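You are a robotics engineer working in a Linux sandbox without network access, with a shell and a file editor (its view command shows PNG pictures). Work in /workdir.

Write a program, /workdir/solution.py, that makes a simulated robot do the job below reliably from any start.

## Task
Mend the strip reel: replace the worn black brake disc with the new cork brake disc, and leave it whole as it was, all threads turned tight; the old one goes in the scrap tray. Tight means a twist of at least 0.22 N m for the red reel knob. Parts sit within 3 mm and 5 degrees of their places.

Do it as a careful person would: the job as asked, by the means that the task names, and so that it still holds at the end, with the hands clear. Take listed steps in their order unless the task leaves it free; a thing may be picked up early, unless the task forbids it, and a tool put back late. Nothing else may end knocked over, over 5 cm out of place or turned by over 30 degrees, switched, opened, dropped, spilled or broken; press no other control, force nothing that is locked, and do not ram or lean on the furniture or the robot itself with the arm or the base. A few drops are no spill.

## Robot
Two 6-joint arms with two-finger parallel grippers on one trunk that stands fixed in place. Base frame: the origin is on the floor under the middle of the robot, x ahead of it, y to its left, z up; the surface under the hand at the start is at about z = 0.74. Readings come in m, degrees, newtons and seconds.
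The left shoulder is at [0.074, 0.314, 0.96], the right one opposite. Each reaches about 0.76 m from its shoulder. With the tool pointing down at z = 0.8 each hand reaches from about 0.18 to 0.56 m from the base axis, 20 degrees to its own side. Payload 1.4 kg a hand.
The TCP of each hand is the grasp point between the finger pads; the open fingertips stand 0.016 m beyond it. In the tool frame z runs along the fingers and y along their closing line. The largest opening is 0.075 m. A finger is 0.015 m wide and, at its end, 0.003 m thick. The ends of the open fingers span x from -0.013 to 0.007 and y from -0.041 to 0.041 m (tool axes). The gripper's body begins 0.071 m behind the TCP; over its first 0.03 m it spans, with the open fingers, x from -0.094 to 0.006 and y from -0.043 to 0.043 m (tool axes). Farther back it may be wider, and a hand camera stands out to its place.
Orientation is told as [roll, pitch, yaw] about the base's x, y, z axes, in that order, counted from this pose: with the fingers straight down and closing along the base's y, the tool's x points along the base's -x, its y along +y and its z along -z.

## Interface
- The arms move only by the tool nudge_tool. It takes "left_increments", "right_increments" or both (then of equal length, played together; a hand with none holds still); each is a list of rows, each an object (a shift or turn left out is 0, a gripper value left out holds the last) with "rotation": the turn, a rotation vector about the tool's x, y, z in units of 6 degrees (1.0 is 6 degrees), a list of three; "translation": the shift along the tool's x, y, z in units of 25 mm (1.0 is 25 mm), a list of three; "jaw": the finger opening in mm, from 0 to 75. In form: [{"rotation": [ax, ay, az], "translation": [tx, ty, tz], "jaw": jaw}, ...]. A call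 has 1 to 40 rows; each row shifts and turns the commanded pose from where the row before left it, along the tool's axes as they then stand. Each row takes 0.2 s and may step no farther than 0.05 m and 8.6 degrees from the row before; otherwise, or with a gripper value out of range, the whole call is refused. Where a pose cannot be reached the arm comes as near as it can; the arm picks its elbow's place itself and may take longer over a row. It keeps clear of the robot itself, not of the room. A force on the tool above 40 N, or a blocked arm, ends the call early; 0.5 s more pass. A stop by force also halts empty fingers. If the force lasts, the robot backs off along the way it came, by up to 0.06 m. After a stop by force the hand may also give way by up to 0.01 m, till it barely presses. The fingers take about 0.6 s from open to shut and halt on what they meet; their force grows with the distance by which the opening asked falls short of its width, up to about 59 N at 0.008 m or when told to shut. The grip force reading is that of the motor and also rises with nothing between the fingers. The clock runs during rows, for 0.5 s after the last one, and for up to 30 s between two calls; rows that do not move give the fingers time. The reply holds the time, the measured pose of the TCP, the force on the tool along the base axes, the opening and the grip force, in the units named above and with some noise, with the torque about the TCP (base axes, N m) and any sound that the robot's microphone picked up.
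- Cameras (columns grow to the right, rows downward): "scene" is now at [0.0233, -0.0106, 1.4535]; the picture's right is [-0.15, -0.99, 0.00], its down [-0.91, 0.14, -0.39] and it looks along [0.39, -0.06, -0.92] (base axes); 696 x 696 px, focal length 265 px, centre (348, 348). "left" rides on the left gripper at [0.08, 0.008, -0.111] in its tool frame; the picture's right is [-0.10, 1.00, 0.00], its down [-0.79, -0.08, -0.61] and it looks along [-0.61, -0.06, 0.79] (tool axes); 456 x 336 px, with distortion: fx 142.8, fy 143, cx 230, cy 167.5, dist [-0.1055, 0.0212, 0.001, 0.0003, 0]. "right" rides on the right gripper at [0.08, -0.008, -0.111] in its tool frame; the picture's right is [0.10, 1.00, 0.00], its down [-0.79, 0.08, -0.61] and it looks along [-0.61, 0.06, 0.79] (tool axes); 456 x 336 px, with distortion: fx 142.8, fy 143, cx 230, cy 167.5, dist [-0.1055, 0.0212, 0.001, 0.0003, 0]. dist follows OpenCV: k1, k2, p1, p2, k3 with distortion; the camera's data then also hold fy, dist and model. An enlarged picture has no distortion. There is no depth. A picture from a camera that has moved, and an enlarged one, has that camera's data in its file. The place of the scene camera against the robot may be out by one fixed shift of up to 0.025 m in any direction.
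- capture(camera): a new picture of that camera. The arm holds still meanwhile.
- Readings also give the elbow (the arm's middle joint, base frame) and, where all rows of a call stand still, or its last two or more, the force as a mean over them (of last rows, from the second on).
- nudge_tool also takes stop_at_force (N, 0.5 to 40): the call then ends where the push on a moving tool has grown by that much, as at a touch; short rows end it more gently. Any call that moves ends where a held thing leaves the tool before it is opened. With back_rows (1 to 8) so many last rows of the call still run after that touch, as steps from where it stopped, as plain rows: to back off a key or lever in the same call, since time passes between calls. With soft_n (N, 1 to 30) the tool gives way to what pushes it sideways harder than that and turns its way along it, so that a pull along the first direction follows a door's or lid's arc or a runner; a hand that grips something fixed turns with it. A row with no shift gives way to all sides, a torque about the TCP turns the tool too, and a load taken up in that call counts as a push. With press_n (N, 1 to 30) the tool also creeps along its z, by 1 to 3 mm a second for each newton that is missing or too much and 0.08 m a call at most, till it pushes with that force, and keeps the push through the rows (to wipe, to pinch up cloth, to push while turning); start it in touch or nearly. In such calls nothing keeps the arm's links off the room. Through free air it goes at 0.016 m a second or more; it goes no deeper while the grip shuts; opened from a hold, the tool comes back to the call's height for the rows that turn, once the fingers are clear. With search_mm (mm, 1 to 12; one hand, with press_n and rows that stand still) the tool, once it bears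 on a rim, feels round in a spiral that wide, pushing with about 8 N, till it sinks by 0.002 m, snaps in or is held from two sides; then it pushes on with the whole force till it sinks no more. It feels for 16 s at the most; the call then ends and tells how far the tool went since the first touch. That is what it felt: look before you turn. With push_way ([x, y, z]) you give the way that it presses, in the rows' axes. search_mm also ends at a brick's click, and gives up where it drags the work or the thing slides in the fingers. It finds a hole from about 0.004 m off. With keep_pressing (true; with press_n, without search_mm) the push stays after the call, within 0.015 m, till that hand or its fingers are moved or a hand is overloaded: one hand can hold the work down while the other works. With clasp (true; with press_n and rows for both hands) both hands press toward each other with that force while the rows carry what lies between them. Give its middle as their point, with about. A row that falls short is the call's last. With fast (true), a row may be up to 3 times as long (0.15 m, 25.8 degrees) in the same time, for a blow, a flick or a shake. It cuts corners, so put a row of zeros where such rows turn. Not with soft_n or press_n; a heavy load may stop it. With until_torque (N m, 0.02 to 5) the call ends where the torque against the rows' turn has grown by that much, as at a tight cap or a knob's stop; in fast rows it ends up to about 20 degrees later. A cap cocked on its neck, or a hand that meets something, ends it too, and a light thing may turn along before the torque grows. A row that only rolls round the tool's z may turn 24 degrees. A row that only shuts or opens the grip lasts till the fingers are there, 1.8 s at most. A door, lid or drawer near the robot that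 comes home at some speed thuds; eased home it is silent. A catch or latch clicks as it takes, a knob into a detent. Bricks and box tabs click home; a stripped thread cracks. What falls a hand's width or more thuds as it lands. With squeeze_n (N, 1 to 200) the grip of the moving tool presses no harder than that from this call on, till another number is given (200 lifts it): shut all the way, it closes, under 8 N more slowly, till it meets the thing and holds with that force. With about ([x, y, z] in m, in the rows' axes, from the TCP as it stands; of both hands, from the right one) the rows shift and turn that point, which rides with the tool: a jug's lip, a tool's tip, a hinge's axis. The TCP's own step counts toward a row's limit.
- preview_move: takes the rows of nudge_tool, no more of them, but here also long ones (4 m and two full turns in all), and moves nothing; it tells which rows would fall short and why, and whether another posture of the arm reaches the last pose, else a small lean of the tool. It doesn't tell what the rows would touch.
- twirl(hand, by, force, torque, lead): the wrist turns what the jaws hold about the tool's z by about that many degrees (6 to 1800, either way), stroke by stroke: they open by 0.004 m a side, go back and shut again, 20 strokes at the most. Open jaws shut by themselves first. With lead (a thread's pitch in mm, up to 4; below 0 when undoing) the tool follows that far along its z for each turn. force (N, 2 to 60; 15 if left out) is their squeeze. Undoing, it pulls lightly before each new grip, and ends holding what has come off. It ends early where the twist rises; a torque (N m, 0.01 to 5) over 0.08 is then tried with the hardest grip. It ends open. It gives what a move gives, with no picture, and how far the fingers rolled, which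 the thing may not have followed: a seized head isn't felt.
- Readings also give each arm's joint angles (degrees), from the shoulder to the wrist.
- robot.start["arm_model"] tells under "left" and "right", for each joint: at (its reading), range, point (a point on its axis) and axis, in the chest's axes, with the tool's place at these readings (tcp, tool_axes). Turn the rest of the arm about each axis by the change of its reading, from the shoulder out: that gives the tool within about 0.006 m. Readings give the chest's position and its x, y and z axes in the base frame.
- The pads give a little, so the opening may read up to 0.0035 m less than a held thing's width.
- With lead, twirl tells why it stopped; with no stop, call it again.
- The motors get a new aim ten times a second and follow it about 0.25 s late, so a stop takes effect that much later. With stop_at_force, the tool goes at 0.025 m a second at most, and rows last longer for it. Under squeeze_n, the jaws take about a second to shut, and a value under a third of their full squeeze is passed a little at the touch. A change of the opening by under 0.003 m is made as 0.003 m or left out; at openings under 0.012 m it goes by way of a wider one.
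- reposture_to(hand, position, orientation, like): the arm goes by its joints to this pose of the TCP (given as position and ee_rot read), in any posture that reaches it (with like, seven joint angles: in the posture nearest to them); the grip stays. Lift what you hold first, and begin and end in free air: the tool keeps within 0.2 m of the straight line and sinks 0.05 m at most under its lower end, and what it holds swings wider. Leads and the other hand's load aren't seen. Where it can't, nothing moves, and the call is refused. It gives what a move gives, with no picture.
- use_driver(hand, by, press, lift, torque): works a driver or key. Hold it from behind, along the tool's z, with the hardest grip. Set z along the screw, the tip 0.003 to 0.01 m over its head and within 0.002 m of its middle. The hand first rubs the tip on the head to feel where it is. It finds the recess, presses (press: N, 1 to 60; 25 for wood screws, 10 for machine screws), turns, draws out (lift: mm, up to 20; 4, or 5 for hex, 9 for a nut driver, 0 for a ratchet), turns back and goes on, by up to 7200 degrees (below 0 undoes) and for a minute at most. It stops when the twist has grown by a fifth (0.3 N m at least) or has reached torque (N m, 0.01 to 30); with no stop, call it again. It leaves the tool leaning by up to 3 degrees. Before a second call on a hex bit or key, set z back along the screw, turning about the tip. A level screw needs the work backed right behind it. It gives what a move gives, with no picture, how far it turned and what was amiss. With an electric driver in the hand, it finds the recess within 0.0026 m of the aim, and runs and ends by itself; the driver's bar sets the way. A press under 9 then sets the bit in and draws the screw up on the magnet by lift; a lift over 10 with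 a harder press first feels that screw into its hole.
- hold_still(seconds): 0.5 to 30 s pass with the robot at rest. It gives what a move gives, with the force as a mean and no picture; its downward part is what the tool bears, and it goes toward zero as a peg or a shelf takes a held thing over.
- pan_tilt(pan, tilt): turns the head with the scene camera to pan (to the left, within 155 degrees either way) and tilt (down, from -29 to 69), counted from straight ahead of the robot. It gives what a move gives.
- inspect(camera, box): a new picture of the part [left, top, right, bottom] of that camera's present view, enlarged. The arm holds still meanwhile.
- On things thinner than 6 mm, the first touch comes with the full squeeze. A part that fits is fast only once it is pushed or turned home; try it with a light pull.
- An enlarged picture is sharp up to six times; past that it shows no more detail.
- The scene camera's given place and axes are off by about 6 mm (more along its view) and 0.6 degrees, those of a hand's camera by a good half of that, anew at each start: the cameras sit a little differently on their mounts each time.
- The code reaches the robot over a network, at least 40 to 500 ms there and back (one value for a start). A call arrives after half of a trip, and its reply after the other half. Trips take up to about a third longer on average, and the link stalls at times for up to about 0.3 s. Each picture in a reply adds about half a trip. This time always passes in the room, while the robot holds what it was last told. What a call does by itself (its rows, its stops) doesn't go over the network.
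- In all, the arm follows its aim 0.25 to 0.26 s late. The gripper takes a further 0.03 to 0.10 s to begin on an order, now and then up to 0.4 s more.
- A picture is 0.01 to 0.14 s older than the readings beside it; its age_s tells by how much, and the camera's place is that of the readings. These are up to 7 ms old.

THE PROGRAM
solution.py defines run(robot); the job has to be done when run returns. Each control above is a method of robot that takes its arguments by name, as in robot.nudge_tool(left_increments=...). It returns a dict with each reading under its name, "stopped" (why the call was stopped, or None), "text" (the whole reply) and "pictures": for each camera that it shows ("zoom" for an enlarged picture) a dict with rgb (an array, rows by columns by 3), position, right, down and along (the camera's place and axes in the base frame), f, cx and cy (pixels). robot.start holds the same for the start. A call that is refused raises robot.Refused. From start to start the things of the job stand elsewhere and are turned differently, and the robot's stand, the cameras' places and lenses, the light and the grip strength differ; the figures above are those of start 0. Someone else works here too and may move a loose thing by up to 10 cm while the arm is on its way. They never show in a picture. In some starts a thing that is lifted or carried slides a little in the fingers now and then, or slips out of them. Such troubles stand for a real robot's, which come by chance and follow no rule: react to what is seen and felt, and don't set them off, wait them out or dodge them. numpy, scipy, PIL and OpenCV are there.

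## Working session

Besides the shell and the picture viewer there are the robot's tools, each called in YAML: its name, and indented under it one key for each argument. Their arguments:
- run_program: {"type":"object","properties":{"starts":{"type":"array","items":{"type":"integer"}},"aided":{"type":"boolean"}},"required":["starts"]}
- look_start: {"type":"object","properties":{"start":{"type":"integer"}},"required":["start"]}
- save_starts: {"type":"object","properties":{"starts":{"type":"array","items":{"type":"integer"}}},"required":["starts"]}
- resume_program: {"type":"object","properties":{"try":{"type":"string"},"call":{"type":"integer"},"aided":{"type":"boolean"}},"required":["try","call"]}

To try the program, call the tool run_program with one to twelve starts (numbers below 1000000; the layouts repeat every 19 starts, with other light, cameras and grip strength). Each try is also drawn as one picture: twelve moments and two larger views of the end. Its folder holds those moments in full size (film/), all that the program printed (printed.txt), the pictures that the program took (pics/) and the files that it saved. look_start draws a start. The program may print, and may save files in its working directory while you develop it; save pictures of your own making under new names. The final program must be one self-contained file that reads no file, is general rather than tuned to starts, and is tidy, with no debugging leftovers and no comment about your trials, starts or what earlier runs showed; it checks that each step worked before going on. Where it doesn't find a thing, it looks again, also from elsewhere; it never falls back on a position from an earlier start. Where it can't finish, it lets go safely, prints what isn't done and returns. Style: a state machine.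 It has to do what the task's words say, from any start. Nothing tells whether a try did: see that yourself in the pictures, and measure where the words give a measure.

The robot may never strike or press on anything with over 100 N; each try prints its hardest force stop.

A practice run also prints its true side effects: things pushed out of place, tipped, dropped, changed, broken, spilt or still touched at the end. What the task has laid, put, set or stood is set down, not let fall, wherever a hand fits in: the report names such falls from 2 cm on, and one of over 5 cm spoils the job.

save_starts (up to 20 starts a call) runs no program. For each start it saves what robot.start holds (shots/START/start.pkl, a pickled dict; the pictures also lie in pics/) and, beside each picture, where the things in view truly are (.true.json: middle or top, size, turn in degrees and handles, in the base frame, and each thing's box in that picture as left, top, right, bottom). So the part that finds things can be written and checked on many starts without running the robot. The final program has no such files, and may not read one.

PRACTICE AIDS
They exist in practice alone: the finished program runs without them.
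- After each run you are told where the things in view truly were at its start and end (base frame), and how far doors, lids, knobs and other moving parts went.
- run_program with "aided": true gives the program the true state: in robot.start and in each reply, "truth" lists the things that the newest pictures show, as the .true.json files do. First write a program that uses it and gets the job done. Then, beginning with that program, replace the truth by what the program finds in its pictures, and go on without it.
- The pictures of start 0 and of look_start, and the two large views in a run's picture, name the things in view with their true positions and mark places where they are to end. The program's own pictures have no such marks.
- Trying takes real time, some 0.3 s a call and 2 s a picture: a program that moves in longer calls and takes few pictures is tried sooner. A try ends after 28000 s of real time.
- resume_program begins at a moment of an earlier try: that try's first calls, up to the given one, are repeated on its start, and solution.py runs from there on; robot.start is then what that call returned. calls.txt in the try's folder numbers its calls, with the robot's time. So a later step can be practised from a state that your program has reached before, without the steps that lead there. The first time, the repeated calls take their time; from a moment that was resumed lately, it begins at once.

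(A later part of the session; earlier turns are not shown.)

```bash
cd /workdir/dev; sed -n 460,895p job.py
```

```text
            for way, swerve in product(ways, (0, -25, 25) if part.brim and tilt > 0.5 else (0,)):
                R = rot(np.cross(UP, spin(swerve) @ unit(np.array(way))) * tilt)
                yield Pose(p + (UP - R[:, 2]) * part.face / 2, R)

    def clearance(self, tool, point, opening):
        """The least gap between the hand and anything but what lies at this point or bears it."""
        tips, body, wrist = map(tool.apply, hand_points(opening))
        points = np.r_[tips, body]
        gaps = [self.bench.headroom(np.r_[points, wrist]).min(), points[:, 0].min() - PLATE_EDGE,
                body[:, 2].min() - TABLE]
        gaps += [np.maximum(thing.distance(points), points[:, 2] - thing.pose.p[2] - thing.height).min()
                 for thing in self.things() if thing.distance(point) > 0 or thing.pose.p[2] > point[2] + 0.01]
        return min(gaps)

    def stance(self, hand, point, grip, yaws=None, opening=WIDE, gap=0.012, axis=UP):
        """A tool pose in reach and in the clear at which a part so gripped stands at this point, along this axis."""
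        if not 0.12 < apart(point, hand.base) < 0.62:
            return None
        ahead = hand.bearing(point) - heading(grip.inv().R)
        yaws = ahead + np.arange(-110, 111, 10) if yaws is None else yaws
        for yaw in sorted(yaws, key=lambda yaw: abs(wrap(yaw - ahead))):
            tool = Pose(point, swing(UP, axis) @ spin(yaw)) @ grip.inv()
            if self.suits(hand, tool, point, opening, gap):
                return tool
        return None

    def suits(self, hand, tool, point, opening, gap):
        """Whether the hand can come straight down to this pose, at what lies at this point."""
        lowest = tool.apply(hand_points(opening)[0])[:, 2].min()
        return ((hand.held or lowest > TABLE - 0.002) and min(hand.slack(tool), hand.slack(at_height(tool, CRUISE))) > 3
                and self.clearance(tool, point, opening) > gap
                and not any(apart(tool.p, pose.p) < 0.015 and between(tool.R, pose.R) < 14 for pose in hand.barred))

    def spindle_stance(self, grip, z, yaws=None):
        """The working hand's pose at which a part so gripped stands on the spindle at this height."""
        point = np.r_[self.spindle[:2], z]
        tool = self.stance(self.worker, point, grip, yaws) or self.stance(self.worker, point, grip, gap=0.002)
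        if not tool:
            raise Trouble("the spindle is out of reach")
        return tool

    def stroke(self):
        """The least and the greatest yaw between which the working hand can turn the knob."""
        middle = heading(self.spindle_stance(self.knob.grip(0), self.knob.seat).R)
        ends = []
        for step in (-5, 5):
            yaw = middle
            while abs(yaw - middle) < 90 and self.worker.slack(upright([*self.spindle[:2], 0.872], yaw + step)) > 3:
                yaw += step
            ends.append(yaw)
        return ends

    def next_user(self, part):
        """The hand that is to bring this part to its place, and the grip that it needs for that."""
        if part is not self.worn:
            return self.worker, part.grip(0)
        for lean in LEANS:
            for hand in sorted(self.hands, key=lambda hand: hand is not self.worker):
                if self.stance(hand, self.tray.pose.p, part.grip(lean)):
                    return hand, part.grip(lean)
        raise Trouble("the tray is out of reach")

    def taker(self, part):
        """The hand that can take this part from where it lies, and its pose for that."""
        nearest = sorted(self.hands, key=lambda hand: apart(hand.base, part.pose.p))
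        choices = [self.next_user(part)] + [(hand, part.grip(lean)) for lean in LEANS for hand in nearest]
        choices.sort(key=lambda choice: choice[0] is not part.reacher)
        point, yaws = part.pose.p, None
        if part.turned == 90:
            point, yaws = point + UP * (part.core - 0.009), heading(part.pose.R) + np.arange(0, 360, 90)
        for gap in (0.012, 0.003):
            for hand, grip in choices:
                tool = self.stance(hand, point, grip, yaws, part.opening, gap, part.pose.axis)
                if tool:
                    return hand, tool
        return None

    def tipper(self, part, pose):
        """The hand that can tip a part that lies so, its pose and lean to take it, and its lean to set it down."""
        lies, leans = part.turned == 90, TIPPING_LEANS[part.turned]
        middle = pose.p + UP * (part.core if lies else 0.65 * part.height)
        yaws = heading(pose.R) + np.arange(0, 360, 20 if not lies else 360 if part.capped else 180)
        hands = sorted(self.hands, key=lambda hand: hand is not (part.reacher or self.worker))
        for gap, hand, (take, put), yaw in product((0.012, 0.003), hands, (leans, leans[::-1]), yaws):
            tool = upright(middle, yaw + 180 * (take > put), take) @ Pose(-TIPPING_PADS)
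            if self.suits(hand, tool, pose.p, part.opening, gap):
                return hand, tool, take, put
        return None

    def room(self, part, points):
        """The gap that this part would leave round itself at these points."""
        taken = [Post(spot, other.radius, 0) for other, spot in self.spots.items()
                 if other is not part and spot is not None]
        things = self.things(part) + taken + [Post(self.spindle, 0.072, 0)]
        gaps = [thing.distance(points) for thing in things] + [self.bench.distance("other", points) - 0.01]
        return np.minimum(np.min(gaps, 0) - max(part.radius, 0.03), self.bench.distance("tall", points) - 0.065)

    def is_free(self, part, spot, users):
        return self.room(part, spot) > 0.012 and all(self.stance(hand, spot, grip) for hand, grip in users)

    def free_spot(self, part, users):
        """A spot on the bare bench that suits these hands and grips: roomy, and well within their reach."""
        points = self.bench.grid[::3, ::3].reshape(-1, 3)
        room = self.room(part, points)
        reach = np.max([apart(points, hand.base) for hand, _ in users], 0)
        shared = np.max([apart(points, hand.base) for hand in self.hands], 0)
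        cost = (apart(points, self.spindle) + 3 * np.maximum(reach - 0.42, 0) + 2 * np.maximum(0.31 - points[:, 0], 0)
                - 8 * np.minimum(room, 0.035) + 1.5 * np.maximum(0.55 - shared, 0) * (part in self.wanted[1:]))
        cost[(room < 0.013) | (reach > 0.52) | (points[:, 0] < 0.22)] = np.inf
        for best in np.argsort(cost)[:150]:
            if np.isfinite(cost[best]) and self.is_free(part, points[best], users):
                return points[best]
        return None

    # Looking

    def overview(self, pan, tilt):
        """The bench as the head camera sees it, with both hands out of the way."""
        for hand in self.hands:
            hand.stow()
        self.link("pan_tilt", pan=pan, tilt=tilt)
        whole = View(self.link("capture", camera="scene")["pictures"]["scene"])
        corners = np.array([(x, y, TABLE) for x in (0.14, 0.7) for y in (-0.62, 0.62)])
        view = self.link.zoom("scene", whole.project(corners))
        view.camera = view.camera.shifted(self.head_shift)
        return view

    def likely_places(self, part):
        """Where to look for a lost part: round its last place, then where the head camera sees its colour."""
        places = [np.r_[part.pose.p[:2], TABLE]]
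        yield places[0]
        for pan, tilt in HEAD_VIEWS[:3]:
            for patch in part.patches(self.overview(pan, tilt), places[0], 0.5, self.on_bench):
                if min(apart(patch, place) for place in places) > 0.04:
                    places.append(np.r_[patch[:2], TABLE])
                    yield places[-1]

    def hands_over(self, point):
        """Bring a hand over this point, then over points round it, but never far out from its shoulder."""
        for hand in sorted(self.hands, key=lambda hand: hand is not self.worker):
            for spot in (point, *ring(point, 0.09, 3)):
                near = hand.base + (spot - hand.base) * min(1, 0.45 / apart(spot, hand.base))
                tool = apart(near, spot) < 0.15 and self.stance(hand, np.r_[near[:2], CRUISE], self.cork.grip(0))
                if tool:
                    self.use(hand).travel(tool, jaw=WIDE)
                    yield hand

    def use(self, hand):
        """Make way for this hand; before its first step, place its camera against its fingertips."""
        for other in self.hands:
            if other is not hand:
                other.stow()
        tried = []
        while not hand.ready and len(tried) < 3:
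            patch = Post(self.spindle, 0.075, 0)
            self.unknown += tried
            spot = self.free_spot(patch, [(hand, self.cork.grip(0))])
            self.unknown = [thing for thing in self.unknown if thing not in tried]
            if spot is None:
                break
            tried.append(Post(spot, 0.0, 0.0))
            tool = self.stance(hand, spot, self.cork.grip(0))
            tool = tool.shifted(0.04 * tool.R[:, 0])
            hand.travel(at_height(tool, CRUISE + 0.02), jaw=WIDE)
            hand.go(at_height(tool, TABLE + 0.1), rest=1)
            hand.ready = hand.find_fingertips()
        if not hand.ready:
            print(f"The {hand.side} fingertips do not show; that camera's place is taken as given.")
            hand.ready = True
        return hand

    def sight_spindle(self, span=0.008, doubt=0.8):
        """Where the spindle stands, told by the reel's flange or by the base; the working hand learns from it."""
        hand = self.worker
        shape, z = (flange_shape(), self.reel.seat) if self.reel in self.stack else (base_shape(), TABLE)
        for part in self.stack:
            shape.solid(part.core / MM, (part.seat - z) / MM, (part.seat + part.height - z) / MM)
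        foot = np.r_[self.spindle[:2], z]
        view = hand.look(ring(foot, 0.075 + span))
        if hand.held:
            spokes = hand.held is self.keeper
            view.cover(hand.held.hull(view.tool @ hand.grip, hand.held.core - hand.held.radius if spokes else 0.002))
        seen, matched = refine(view, shape, search(view, shape, Pose(foot), span, span / 2))
        if matched < 0.55 or len(shape.outline(view, seen)[0]) < 50:
            return None
        return hand.learn(view, seen, foot, (doubt, doubt, 0.5, 0.25)).p

    def sight(self, hand, part):
        """Find a part with the hand's camera, near where it was last seen."""
        trained = len(hand.sightings) > 1
        options = dict(depth=0.008 if part.turned else 0.004, tilt=2.0) if trained else dict(depth=0.02, tilt=5.0)
        nearest = min(thing.distance(part.pose.p) for thing in self.things(part))
        flat = part.place == "bench" or nearest > part.radius + 0.005
        for attempt in range(3):
            if attempt == 2:
                hand.travel()
            rough = part.pose if attempt == 0 else part.find(
                hand.look(ring(part.pose.p, 0.12 + part.radius)), part.pose, 0.13, self.vacant(part), **options)
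            if rough and flat and (trained or attempt == 0):
                rough = standing(rough, TABLE)
            view = rough and hand.look(part.hull(rough, 0.012 + options["depth"]))
            seen = rough and part.fit_resting(view, [rough], 0.012, **options)
            if seen:
                break
        else:
            part.place = "lost"
            raise Trouble(f"the {part.name} is not where it was")
        if part.turned:
            part.place = "astray"
            if flat and trained:
                ray = unit(view.camera.p - seen.p)
                seen = seen.shifted(ray * ray[2] * (TABLE - seen.p[2]))
        elif flat and part.shows_tilt:
            blur = (np.linalg.norm(view.camera.p - seen.p) / 0.15) ** 2
            doubt = blur * np.array((1.0, 1.5) if part is self.spring else (0.4, 0.3))
            seen = hand.learn(view, seen, standing(seen, TABLE).p, (100, 100, *doubt))
        part.pose = standing(seen, TABLE) if flat else seen

    def sight_sideways(self, hand, part):
        """Look at a fallen part that seems to stand from a second side: it would seem so if it lay end on."""
        if not part.lying or part.turned == 90 or part.place == "tray" or angle(part.pose.axis, UP) > 12:
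            return
        x, y, _ = part.pose.p - (hand.pose @ hand.mount).p
        yaws = np.degrees(np.arctan2(y, x)) + np.array([-120, -90, -60, 60, 90, 120])
        tool = self.stance(hand, np.r_[part.pose.p[:2], CRUISE], part.grip(0), yaws)
        if tool:
            hand.travel(tool)
            seen = part.fit_resting(hand.look(part.hull(part.pose, 0.03)), [part.pose], 0.02, depth=0.008)
            if seen and part.turned:
                part.pose, part.place = seen, "astray"

    def shows_on_spindle(self, part, z, first_yaw):
        """Whether a part stands on the spindle at this height, as seen from above at this yaw or from other sides."""
        hand = self.use(self.worker)
        seat = standing(Pose(self.spindle, part.pose.R), z)
        for yaw in (first_yaw, *np.linspace(*self.stroke(), 3)):
            hand.travel(upright([*self.spindle[:2], CRUISE], yaw), jaw=part.opening)
            self.sight_spindle()
            seen = part.fit(hand.look(part.hull(seat, 0.012)), seat, 0.005)
            if seen and np.linalg.norm(seen.p - seat.p) < 0.005:
                part.pose = standing(Pose(self.spindle, seen.R), z)
                return True
        return False

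    def sight_seated(self, part, yaw):
        """Make sure that a part of the stack is where it should be."""
        if not self.shows_on_spindle(part, part.pose.p[2], yaw):
            self.stack.remove(part)
            part.place = "lost"
            raise Trouble(f"the {part.name} does not show on its seat")

    def sight_tray(self, hand, point):
        """Find the tray with the hand's camera; tells how far inside its rim this point lies."""
        tray = self.tray
        for again in (False, True):
            if again:
                hand.travel()
            view = hand.look(ring(tray.pose.p, 0.18))
            if hand.held:
                view.cover(hand.held.hull(view.tool @ hand.grip, 0.002))
            seen = tray.find(view, tray.pose, 0.12, self.vacant(tray))
            if seen:
                tray.pose = seen
                return -tray.distance(point)
        tray.place = "lost"
        raise Trouble("the tray is not where it was")

    def sight_grip(self, hand):
        """Feel that the part is still held, and see how it sits in the fingers."""
        part = hand.held
        if not self.holds(hand, part):
            raise Trouble(f"the {part.name} has left the fingers")
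        if hand.unseen:
            return
        for span, tilt in ((0.008, 3.0), (0.016, 8.0)):
            view = hand.look(part.hull(hand.pose @ hand.grip, span + 0.004))
            seen = part.fit(view, view.tool @ hand.grip, span, depth=span / 2, tilt=tilt)
            if seen:
                hand.grip = view.tool.inv() @ seen
                return

    # Moves

    def holder(self):
        return next(hand for hand in self.hands if hand.held)

    def holds(self, hand, part):
        """Whether the fingers' opening is this part's width."""
        widths = (2 * part.core, part.height) if part.turned == 90 else (2 * part.core,)
        return any(abs(hand.width - width / MM + 1) < 4 for width in widths)

    def reach_for(self, hand, part, tool):
        """Bring the open fingers round a part, looking all the way."""
        planned, turned, part.reacher = part.pose, part.turned, hand
        goal, tool = tool, tool.shifted(-planned.p)
        self.use(hand).travel(at_height(goal.shifted(0.04 * planned.axis), CRUISE), jaw=part.opening)
        stages = ((0.04, 0.018), (0.0, 0.011)) if turned else ((0.04, 0.015), (0.0, 0.008), (None, 0.003))
        for rise, leeway in stages:
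            expected = part.pose
            try:
                self.sight(hand, part)
            except Trouble:
                hand.barred.append(goal)
                raise
            goal = Pose(part.pose.p, swing(planned.axis, part.pose.axis)) @ tool
            spun = abs(wrap(heading(part.pose.R) - heading(planned.R), 360 if part.capped else 180))
            if angle(part.pose.axis, planned.axis) > 8 or part.turned != turned or (turned == 90 and spun > 7):
                hand.barred.append(goal)
                raise Trouble(f"the {part.name} does not lie as it seemed to")
            if apart(part.pose.p, expected.p) > leeway:
                raise Trouble(f"the {part.name} lies a little way off")
            if rise and hand.lower(goal.shifted(rise * part.pose.axis), 10, step=0.005):
                hand.barred.append(goal)
                raise Trouble(f"the hand does not get to the {part.name}")
            if rise == 0:
                short = self.descend(hand, goal, part.pose.axis, 0.008 if turned else 0.003)
        hand.settle(goal.shifted(short * part.pose.axis))

    def descend(self, hand, tool, axis=UP, leeway=0.003):
        """Bring the open fingers down round a part, along its axis; tells how far short of this pose they stay."""
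        rise = CRUISE - 0.01 - tool.p[2] if hand.pose.p[2] > CRUISE - 0.02 else 0.03
        hand.settle(tool.shifted(rise * axis))
        short = (hand.pose.p - tool.p) @ axis if hand.lower(tool, 6, step=0.005) else 0.0
        if short > leeway:
            hand.barred.append(tool)
            raise Trouble("the fingers met something on their way down")
        short = short if short > 0.003 else 0.0
        hand.settle(tool.shifted(short * axis))
        return short

    def grasp(self, hand, part, force=30):
        hand.set_jaw(0, squeeze_n=force)
        hand.tries = 0
        if not self.holds(hand, part):
            raise Trouble(f"the fingers have not got the {part.name}")

    def carry(self, hand, part, grip):
        """Lift a gripped part straight up, and check how it is held."""
        hand.held, hand.grip, hand.unseen = part, grip, bool(part.turned)
        part.place, part.reacher = "hand", None
        if part in self.stack:
            self.stack.remove(part)
            self.askew = False
            for other in self.parts:
                other.place = "lost" if other.place == "hidden" else other.place
        hand.go(at_height(hand.goal, CRUISE), step=0.008, rest=1)
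        self.sight_grip(hand)

    def touch_down(self, hand, place):
        """Lower the held part till it touches; tells how far above this place it did."""
        hand.aim = hand.reading()
        hand.go(at_height(hand.goal, min(hand.goal.p[2], (place @ hand.grip.inv()).p[2] + 0.035)), rest=1)
        self.sight_grip(hand)
        tool = standing(place, place.p[2]) @ hand.grip.inv()
        hand.settle(tool.shifted(0.03 * UP), within=0.002)
        beyond = 0.025 if hand.unseen else 0.012
        if not hand.lower(tool.shifted(-beyond * UP), 4) or not self.holds(hand, hand.held):
            raise Trouble(f"the {hand.held.name} did not touch down")
        return hand.pose.p[2] - tool.p[2]

    def release(self, hand, place, z):
        """Let go of the held part where it stands, and draw the fingers up."""
        part = hand.held
        part.pose, part.place = standing(hand.pose @ hand.grip, z), place
        hand.set_jaw(2 * part.core / MM + 10 if place == "tray" else part.opening)
        hand.held = None
        if place == "spindle":
            self.stack.append(part)
        hand.go(at_height(hand.goal, min(hand.goal.p[2] + 0.045, CRUISE)), step=0.01, rest=1)

    def align(self, tool):
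        """Hold the part upright just over the spindle's tip; tells its pose there."""
        hand = self.worker
        hand.tries += 1
        hand.travel(Pose([*tool.p[:2], CRUISE], tool.R))
        self.sight_grip(hand)
        seen = self.sight_spindle()
        centre = self.spindle if seen is None else seen
        place = standing(Pose(centre, (tool @ hand.grip).R), SPINDLE_TIP + 0.006)
        hand.settle(place @ hand.grip.inv(), within=0.0007)
        return place

    def at_knob(self, yaw):
        """The tool's pose round the knob at this yaw."""
        return Pose(self.knob.pose.p, spin(yaw)) @ self.knob.grip(0).inv()

    def knob_yaw(self):
        """The working hand's yaw, counted on from its arm's bearing."""
        bearing = self.worker.bearing(self.spindle)
        return bearing + wrap(heading(self.worker.goal.R) - bearing)

    def approach_knob(self):
        """Bring the fingers round the knob on the spindle, unless they hold it; tells the yaws of a stroke."""
        hand, knob = self.use(self.worker), self.knob
        tool = self.spindle_stance(knob.grip(0), knob.pose.p[2])
        if np.linalg.norm(hand.pose.p - tool.p) > 0.008 or not self.holds(hand, knob):
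            self.sight_seated(knob, heading(tool.R))
            hand.travel(at_height(tool, CRUISE))
            self.descend(hand, tool)
        return self.stroke()

    def grip_knob(self, yaw, force=25):
        """Open the fingers, roll them round the knob to this yaw, and grip it."""
        hand = self.worker
        hand.set_jaw(self.knob.opening)
        hand.aim = hand.reading()
        hand.go(*[self.at_knob(a) for a in np.linspace(self.knob_yaw(), yaw, 4)], turn=8.4, rest=1)
        hand.settle(self.at_knob(yaw))
        self.grasp(hand, self.knob, force)

    def turn_knob(self, yaw, **options):
        """Turn the gripped knob to this yaw of the hand, following its thread; tells why it was stopped, if it was."""
        hand, knob = self.worker, self.knob
        start, tool = self.knob_yaw(), hand.goal.shifted(-knob.pose.p)
        goals = [Pose(knob.pose.p + UP * PITCH * turn / 360, spin(turn)) @ tool
                 for turn in np.linspace(0, yaw - start, 4)[1:]]
        stopped = hand.move(*goals, turn=8.0, rest=1, **options)
        self.turns += (self.knob_yaw() - start) / 360
        knob.pose = Pose([*self.spindle[:2], np.clip(knob.seat + PITCH * self.turns, knob.seat, SPINDLE_TIP)])
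        return stopped

    def knob_is_loose(self):
        """Whether a light pull lifts the gripped knob; if it stays, the hand eases off again."""
        hand = self.worker
        z = hand.pose.p[2]
        start = at_height(hand.goal, max(hand.goal.p[2], z))
        for pull, least in ((0.004, 0.002), (0.008, 0.005)):
            hand.go(start.shifted(pull * UP), rest=1)
            if hand.pose.p[2] - z < least:
                hand.go(start)
                return False
        return True


def run(robot):
    Job(robot).run()
```

run_program:
  starts: [139,140,141,142,143,144,145,146,147,148,149,150]
  aided: false

```text
start 139: the program ran to its end; ended at 953 s after 476 calls; force stops 0; side effects: none; picture: runs/064_start139/film.png
truly, at the start (base frame, m): new cork brake disc middle [0.379, -0.168, 0.745], turned 100.0 degrees; brass coil reel middle [0.427, 0.13, 0.799], turned -90.0 degrees; black star keeper middle [0.427, 0.13, 0.806], turned -90.0 degrees; yellow brake spring middle [0.427, 0.13, 0.828], turned -90.0 degrees; red reel knob middle [0.427, 0.13, 0.848], turned -90.0 degrees; scrap tray top [0.291, 0.014, 0.744], turned 9.0 degrees; scrap tray middle [0.291, 0.014, 0.752], turned 9.0 degrees; strip reel leaflet middle [0.701, 0.19, 0.873], turned -93.0 degrees
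truly, at the end (base frame, m): new cork brake disc middle [0.427, 0.129, 0.781], turned -176.0 degrees; brass coil reel middle [0.428, 0.13, 0.799], turned -94.0 degrees; black star keeper middle [0.428, 0.13, 0.806], turned -90.0 degrees; yellow brake spring middle [0.428, 0.131, 0.828], turned -95.0 degrees; red reel knob middle [0.427, 0.13, 0.848], turned 92.0 degrees; worn black brake disc middle [0.289, 0.014, 0.749], turned -122.0 degrees; scrap tray top [0.291, 0.014, 0.744], turned 9.0 degrees; white plug middle [0.251, -0.542, 0.747], turned 0.0 degrees; yellow plug middle [0.335, -0.542, 0.747], turned 0.0 degrees
take_off: the left hand was stopped on its way: stopped in row 6 (left hand): the held thing left the tool; the commanded pose is now the measured one
pick_up: the new cork brake disc lies a little way off
pick_up: the new cork brake disc lies a little way off
Done: the cork disc is in, the knob is tight and the worn disc lies in the tray.

start 140: the program ran to its end; ended at 775 s after 384 calls; force stops 0; side effects: none; picture: runs/064_start140/film.png
truly, at the start (base frame, m): new cork brake disc middle [0.341, 0.068, 0.745], turned 25.0 degrees; brass coil reel middle [0.427, 0.23, 0.799], turned -90.0 degrees; black star keeper middle [0.427, 0.23, 0.806], turned -90.0 degrees; red reel knob middle [0.427, 0.23, 0.848], turned -90.0 degrees; scrap tray top [0.325, -0.104, 0.744], turned -135.0 degrees; yellow plug middle [0.335, -0.442, 0.747], turned 1.0 degrees; white plug middle [0.251, -0.442, 0.747], turned 1.0 degrees; scrap tray middle [0.325, -0.104, 0.752], turned -135.0 degrees; strip reel leaflet middle [0.678, 0.181, 0.873], turned -85.0 degrees
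truly, at the end (base frame, m): new cork brake disc middle [0.426, 0.23, 0.781], turned 55.0 degrees; brass coil reel middle [0.428, 0.23, 0.799], turned -90.0 degrees; black star keeper middle [0.427, 0.231, 0.806], turned -91.0 degrees; yellow brake spring middle [0.427, 0.231, 0.828], turned -95.0 degrees; red reel knob middle [0.427, 0.23, 0.848], turned 92.0 degrees; worn black brake disc middle [0.321, -0.1, 0.749], turned 154.0 degrees; scrap tray top [0.325, -0.104, 0.744], turned -135.0 degrees; white plug middle [0.251, -0.442, 0.747], turned 1.0 degrees; yellow plug middle [0.335, -0.442, 0.747], turned 1.0 degrees
Done: the cork disc is in, the knob is tight and the worn disc lies in the tray.

start 141: the program ran to its end; ended at 880 s after 390 calls; force stops 0; side effects: none; picture: runs/064_start141/film.png
truly, at the start (base frame, m): new cork brake disc middle [0.377, 0.041, 0.745], turned -113.0 degrees; brass coil reel middle [0.377, 0.18, 0.799], turned -90.0 degrees; black star keeper middle [0.377, 0.18, 0.806], turned -90.0 degrees; yellow brake spring middle [0.377, 0.18, 0.828], turned -90.0 degrees; red reel knob middle [0.377, 0.18, 0.848], turned -90.0 degrees; scrap tray top [0.342, -0.108, 0.744], turned 110.0 degrees; scrap tray middle [0.342, -0.108, 0.752], turned 110.0 degrees; strip reel leaflet middle [0.648, 0.224, 0.873], turned -105.0 degrees
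truly, at the end (base frame, m): new cork brake disc middle [0.378, 0.18, 0.781], turned -96.0 degrees; brass coil reel middle [0.377, 0.18, 0.799], turned -88.0 degrees; black star keeper middle [0.378, 0.18, 0.806], turned -90.0 degrees; yellow brake spring middle [0.377, 0.18, 0.828], turned -88.0 degrees; red reel knob middle [0.377, 0.18, 0.848], turned 91.0 degrees; worn black brake disc middle [0.338, -0.108, 0.749], turned -18.0 degrees; scrap tray top [0.342, -0.108, 0.744], turned 110.0 degrees; white plug middle [0.201, -0.492, 0.747], turned 0.0 degrees; yellow plug middle [0.285, -0.492, 0.747], turned 0.0 degrees
Done: the cork disc is in, the knob is tight and the worn disc lies in the tray.

start 142: the program ran to its end; ended at 1023 s after 434 calls; force stops 0; side effects: none; picture: runs/064_start142/film.png
truly, at the start (base frame, m): new cork brake disc middle [0.358, -0.157, 0.745], turned -4.0 degrees; brass coil reel middle [0.377, 0.13, 0.799], turned -90.0 degrees; black star keeper middle [0.377, 0.13, 0.806], turned -90.0 degrees; yellow brake spring middle [0.377, 0.13, 0.828], turned -90.0 degrees; red reel knob middle [0.377, 0.13, 0.848], turned -90.0 degrees; scrap tray top [0.344, -0.035, 0.744], turned -27.0 degrees; scrap tray middle [0.344, -0.035, 0.752], turned -27.0 degrees; strip reel leaflet middle [0.605, 0.212, 0.873], turned -81.0 degrees
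truly, at the end (base frame, m): new cork brake disc middle [0.377, 0.129, 0.781], turned 39.0 degrees; brass coil reel middle [0.378, 0.13, 0.799], turned -94.0 degrees; black star keeper middle [0.378, 0.13, 0.806], turned -90.0 degrees; yellow brake spring middle [0.378, 0.13, 0.828], turned -97.0 degrees; red reel knob middle [0.377, 0.13, 0.848], turned 91.0 degrees; worn black brake disc middle [0.342, -0.037, 0.749], turned -127.0 degrees; scrap tray top [0.344, -0.035, 0.744], turned -27.0 degrees; white plug middle [0.201, -0.542, 0.747], turned 0.0 degrees; yellow plug middle [0.285, -0.542, 0.747], turned 0.0 degrees
pick_up: the new cork brake disc lies a little way off
Done: the cork disc is in, the knob is tight and the worn disc lies in the tray.

start 143: the program ran to its end; ended at 894 s after 434 calls; force stops 0; side effects: none; picture: runs/064_start143/film.png
truly, at the start (base frame, m): new cork brake disc middle [0.502, -0.178, 0.745], turned 60.0 degrees; brass coil reel middle [0.477, 0.18, 0.799], turned -90.0 degrees; black star keeper middle [0.477, 0.18, 0.806], turned -90.0 degrees; red reel knob middle [0.477, 0.18, 0.848], turned -90.0 degrees; scrap tray top [0.469, -0.007, 0.744], turned 2.0 degrees; scrap tray middle [0.469, -0.007, 0.752], turned 2.0 degrees
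truly, at the end (base frame, m): new cork brake disc middle [0.476, 0.18, 0.781], turned 126.0 degrees; brass coil reel middle [0.478, 0.18, 0.799], turned -84.0 degrees; black star keeper middle [0.477, 0.18, 0.806], turned -90.0 degrees; yellow brake spring middle [0.478, 0.18, 0.828], turned -82.0 degrees; red reel knob middle [0.477, 0.18, 0.848], turned 92.0 degrees; worn black brake disc middle [0.461, -0.009, 0.749], turned 141.0 degrees; scrap tray top [0.469, -0.007, 0.744], turned 2.0 degrees; white plug middle [0.301, -0.492, 0.747], turned 0.0 degrees; yellow plug middle [0.385, -0.492, 0.747], turned 0.0 degrees
Done: the cork disc is in, the knob is tight and the worn disc lies in the tray.

start 144: the program ran to its end; ended at 945 s after 441 calls; force stops 0; side effects: none; picture: runs/064_start144/film.png
truly, at the start (base frame, m): new cork brake disc middle [0.419, 0.047, 0.745], turned -13.0 degrees; brass coil reel middle [0.477, 0.18, 0.799], turned -90.0 degrees; black star keeper middle [0.477, 0.18, 0.806], turned -90.0 degrees; red reel knob middle [0.477, 0.18, 0.848], turned -90.0 degrees; scrap tray top [0.381, -0.142, 0.744], turned 31.0 degrees; scrap tray middle [0.381, -0.142, 0.752], turned 31.0 degrees
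truly, at the end (base frame, m): new cork brake disc middle [0.477, 0.179, 0.781], turned 16.0 degrees; brass coil reel middle [0.478, 0.179, 0.799], turned -82.0 degrees; black star keeper middle [0.477, 0.179, 0.806], turned -90.0 degrees; yellow brake spring middle [0.478, 0.179, 0.828], turned -82.0 degrees; red reel knob middle [0.477, 0.18, 0.848], turned 91.0 degrees; worn black brake disc middle [0.381, -0.134, 0.749], turned -141.0 degrees; scrap tray top [0.381, -0.142, 0.744], turned 31.0 degrees; white plug middle [0.301, -0.492, 0.747], turned 0.0 degrees; yellow plug middle [0.385, -0.492, 0.747], turned 0.0 degrees
Done: the cork disc is in, the knob is tight and the worn disc lies in the tray.

start 145: the program ran to its end; ended at 873 s after 396 calls; force stops 0; side effects: none; picture: runs/064_start145/film.png
truly, at the start (base frame, m): new cork brake disc middle [0.423, 0.061, 0.745], turned 81.0 degrees; brass coil reel middle [0.377, 0.18, 0.799], turned -90.0 degrees; black star keeper middle [0.377, 0.18, 0.806], turned -90.0 degrees; red reel knob middle [0.377, 0.18, 0.848], turned -90.0 degrees; scrap tray top [0.266, 0.038, 0.744], turned -80.0 degrees; yellow plug middle [0.285, -0.492, 0.747], turned 1.0 degrees; white plug middle [0.201, -0.492, 0.747], turned 1.0 degrees; scrap tray middle [0.266, 0.038, 0.752], turned -80.0 degrees; strip reel leaflet middle [0.62, 0.229, 0.873], turned -98.0 degrees
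truly, at the end (base frame, m): new cork brake disc middle [0.376, 0.18, 0.781], turned 134.0 degrees; brass coil reel middle [0.378, 0.18, 0.799], turned -90.0 degrees; black star keeper middle [0.378, 0.18, 0.806], turned -90.0 degrees; yellow brake spring middle [0.377, 0.18, 0.828], turned -91.0 degrees; red reel knob middle [0.377, 0.18, 0.848], turned 88.0 degrees; worn black brake disc middle [0.261, 0.042, 0.749], turned -123.0 degrees; scrap tray top [0.266, 0.038, 0.744], turned -80.0 degrees; white plug middle [0.201, -0.492, 0.747], turned 1.0 degrees; yellow plug middle [0.285, -0.492, 0.747], turned 1.0 degrees
Done: the cork disc is in, the knob is tight and the worn disc lies in the tray.

start 146: the program ran to its end; ended at 869 s after 432 calls; force stops 0; side effects: none; picture: runs/064_start146/film.png
truly, at the start (base frame, m): new cork brake disc middle [0.269, -0.107, 0.745], turned 46.0 degrees; brass coil reel middle [0.427, 0.08, 0.799], turned -90.0 degrees; black star keeper middle [0.427, 0.08, 0.806], turned -90.0 degrees; yellow brake spring middle [0.427, 0.08, 0.828], turned -90.0 degrees; red reel knob middle [0.427, 0.08, 0.848], turned -90.0 degrees; scrap tray top [0.463, -0.127, 0.744], turned -146.0 degrees; scrap tray middle [0.463, -0.127, 0.752], turned -146.0 degrees
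truly, at the end (base frame, m): new cork brake disc middle [0.428, 0.08, 0.781], turned 76.0 degrees; brass coil reel middle [0.428, 0.08, 0.799], turned -91.0 degrees; black star keeper middle [0.428, 0.079, 0.806], turned -90.0 degrees; yellow brake spring middle [0.428, 0.08, 0.828], turned -91.0 degrees; red reel knob middle [0.427, 0.08, 0.848], turned 86.0 degrees; worn black brake disc middle [0.456, -0.127, 0.749], turned -133.0 degrees; scrap tray top [0.463, -0.127, 0.744], turned -146.0 degrees; white plug middle [0.251, -0.592, 0.747], turned 0.0 degrees; yellow plug middle [0.335, -0.592, 0.747], turned 0.0 degrees
pick_up: the worn black brake disc lies a little way off
Done: the cork disc is in, the knob is tight and the worn disc lies in the tray.

start 147: the program ran to its end; ended at 1403 s after 821 calls; force stops 0; side effects: none; picture: runs/064_start147/film.png
truly, at the start (base frame, m): new cork brake disc middle [0.318, -0.2, 0.745], turned -41.0 degrees; brass coil reel middle [0.477, 0.08, 0.799], turned -90.0 degrees; black star keeper middle [0.477, 0.08, 0.806], turned -90.0 degrees; yellow brake spring middle [0.477, 0.08, 0.828], turned -90.0 degrees; red reel knob middle [0.477, 0.08, 0.848], turned -90.0 degrees; scrap tray top [0.448, -0.202, 0.744], turned -109.0 degrees; scrap tray middle [0.448, -0.202, 0.752], turned -109.0 degrees
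truly, at the end (base frame, m): new cork brake disc middle [0.478, 0.08, 0.781], turned -68.0 degrees; brass coil reel middle [0.477, 0.081, 0.799], turned -84.0 degrees; black star keeper middle [0.477, 0.081, 0.806], turned -90.0 degrees; yellow brake spring middle [0.477, 0.08, 0.828], turned -85.0 degrees; red reel knob middle [0.477, 0.08, 0.848], turned -69.0 degrees; worn black brake disc middle [0.447, -0.202, 0.749], turned -58.0 degrees; scrap tray top [0.448, -0.202, 0.744], turned -110.0 degrees; white plug middle [0.301, -0.592, 0.747], turned 1.0 degrees; yellow plug middle [0.385, -0.592, 0.747], turned 1.0 degrees; scrap tray middle [0.448, -0.202, 0.752], turned -110.0 degrees
pick_up: the brass coil reel lies a little way off
Done: the cork disc is in, the knob is tight and the worn disc lies in the tray.

start 148: the program ran to its end; ended at 909 s after 422 calls; force stops 0; side effects: none; picture: runs/064_start148/film.png
truly, at the start (base frame, m): new cork brake disc middle [0.447, 0.088, 0.745], turned -144.0 degrees; brass coil reel middle [0.477, 0.23, 0.799], turned -90.0 degrees; black star keeper middle [0.477, 0.23, 0.806], turned -90.0 degrees; yellow brake spring middle [0.477, 0.23, 0.828], turned -90.0 degrees; red reel knob middle [0.477, 0.23, 0.848], turned -90.0 degrees; scrap tray top [0.382, -0.145, 0.744], turned -96.0 degrees; scrap tray middle [0.382, -0.145, 0.752], turned -96.0 degrees
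truly, at the end (base frame, m): new cork brake disc middle [0.478, 0.23, 0.781], turned -75.0 degrees; brass coil reel middle [0.477, 0.23, 0.799], turned -90.0 degrees; black star keeper middle [0.478, 0.229, 0.806], turned -90.0 degrees; yellow brake spring middle [0.477, 0.23, 0.828], turned -90.0 degrees; red reel knob middle [0.477, 0.23, 0.848], turned 108.0 degrees; worn black brake disc middle [0.381, -0.148, 0.749], turned -153.0 degrees; scrap tray top [0.382, -0.145, 0.744], turned -96.0 degrees; white plug middle [0.301, -0.442, 0.747], turned 0.0 degrees; yellow plug middle [0.385, -0.442, 0.747], turned 0.0 degrees
Done: the cork disc is in, the knob is tight and the worn disc lies in the tray.

start 149: the program ran to its end; ended at 888 s after 430 calls; force stops 0; side effects: none; picture: runs/064_start149/film.png
truly, at the start (base frame, m): new cork brake disc middle [0.319, 0.135, 0.745], turned -147.0 degrees; brass coil reel middle [0.477, 0.18, 0.799], turned -90.0 degrees; black star keeper middle [0.477, 0.18, 0.806], turned -90.0 degrees; red reel knob middle [0.477, 0.18, 0.848], turned -90.0 degrees; scrap tray top [0.498, -0.01, 0.744], turned 33.0 degrees; scrap tray middle [0.498, -0.01, 0.752], turned 33.0 degrees
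truly, at the end (base frame, m): new cork brake disc middle [0.476, 0.18, 0.781], turned -131.0 degrees; brass coil reel middle [0.478, 0.18, 0.799], turned -84.0 degrees; black star keeper middle [0.478, 0.181, 0.806], turned -90.0 degrees; yellow brake spring middle [0.477, 0.18, 0.828], turned -83.0 degrees; red reel knob middle [0.477, 0.18, 0.848], turned 88.0 degrees; worn black brake disc middle [0.496, -0.014, 0.749], turned 162.0 degrees; scrap tray top [0.498, -0.01, 0.744], turned 33.0 degrees; white plug middle [0.301, -0.492, 0.747], turned 0.0 degrees; yellow plug middle [0.385, -0.492, 0.747], turned 0.0 degrees
Done: the cork disc is in, the knob is tight and the worn disc lies in the tray.

start 150: the program ran to its end; ended at 881 s after 419 calls; force stops 0; side effects: none; picture: runs/064_start150/film.png
truly, at the start (base frame, m): new cork brake disc middle [0.198, -0.147, 0.745], turned 6.0 degrees; brass coil reel middle [0.377, 0.08, 0.799], turned -90.0 degrees; black star keeper middle [0.377, 0.08, 0.806], turned -90.0 degrees; yellow brake spring middle [0.377, 0.08, 0.828], turned -90.0 degrees; red reel knob middle [0.377, 0.08, 0.848], turned -90.0 degrees; scrap tray top [0.408, -0.077, 0.744], turned 124.0 degrees; scrap tray middle [0.408, -0.077, 0.752], turned 124.0 degrees; strip reel leaflet middle [0.651, 0.106, 0.873], turned -106.0 degrees
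truly, at the end (base frame, m): new cork brake disc middle [0.376, 0.08, 0.781], turned 140.0 degrees; brass coil reel middle [0.377, 0.079, 0.799], turned -91.0 degrees; black star keeper middle [0.378, 0.079, 0.806], turned -92.0 degrees; yellow brake spring middle [0.378, 0.08, 0.828], turned -96.0 degrees; red reel knob middle [0.377, 0.08, 0.848], turned 101.0 degrees; worn black brake disc middle [0.403, -0.074, 0.749], turned 157.0 degrees; scrap tray top [0.408, -0.077, 0.744], turned 124.0 degrees; white plug middle [0.201, -0.592, 0.747], turned 0.0 degrees; yellow plug middle [0.285, -0.592, 0.747], turned 0.0 degrees
pick_up: the hand does not get to the new cork brake disc
Done: the cork disc is in, the knob is tight and the worn disc lies in the tray.
```

View /workdir/runs/064_start139/film.png

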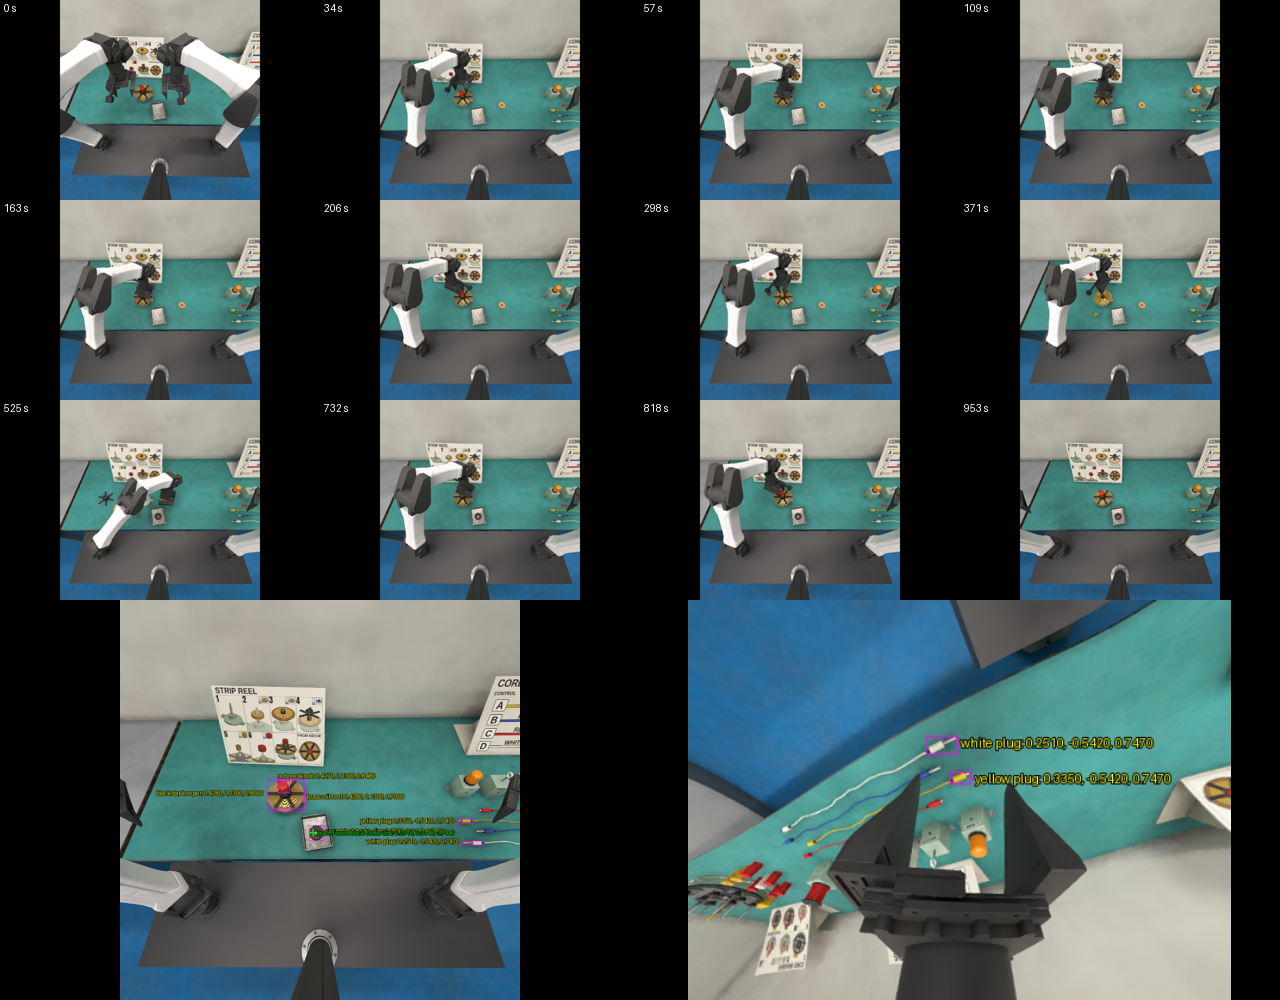

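```bash
cd /workdir; cp solution.py dev/old/solution_064.py; for f in vis core shapes job; do cp dev/$f.py dev/old/${f}_064.py; done; ls runs/064_start139; cat runs/064_start139/printed.txt; head -5 runs/064_start139/calls.txt; grep -n -i "left the\|stopped" runs/064_start139/calls.txt | head -20
```

```text
calls.txt
film
film.png
pics
printed.txt
solution.py
take_off: the left hand was stopped on its way: stopped in row 6 (left hand): the held thing left the tool; the commanded pose is now the measured one
pick_up: the new cork brake disc lies a little way off
pick_up: the new cork brake disc lies a little way off
Done: the cork disc is in, the knob is tight and the worn disc lies in the tray.
1 5.5 s nudge_tool
2 12.4 s nudge_tool
3 13.5 s pan_tilt
4 13.6 s capture
5 13.8 s inspect
```

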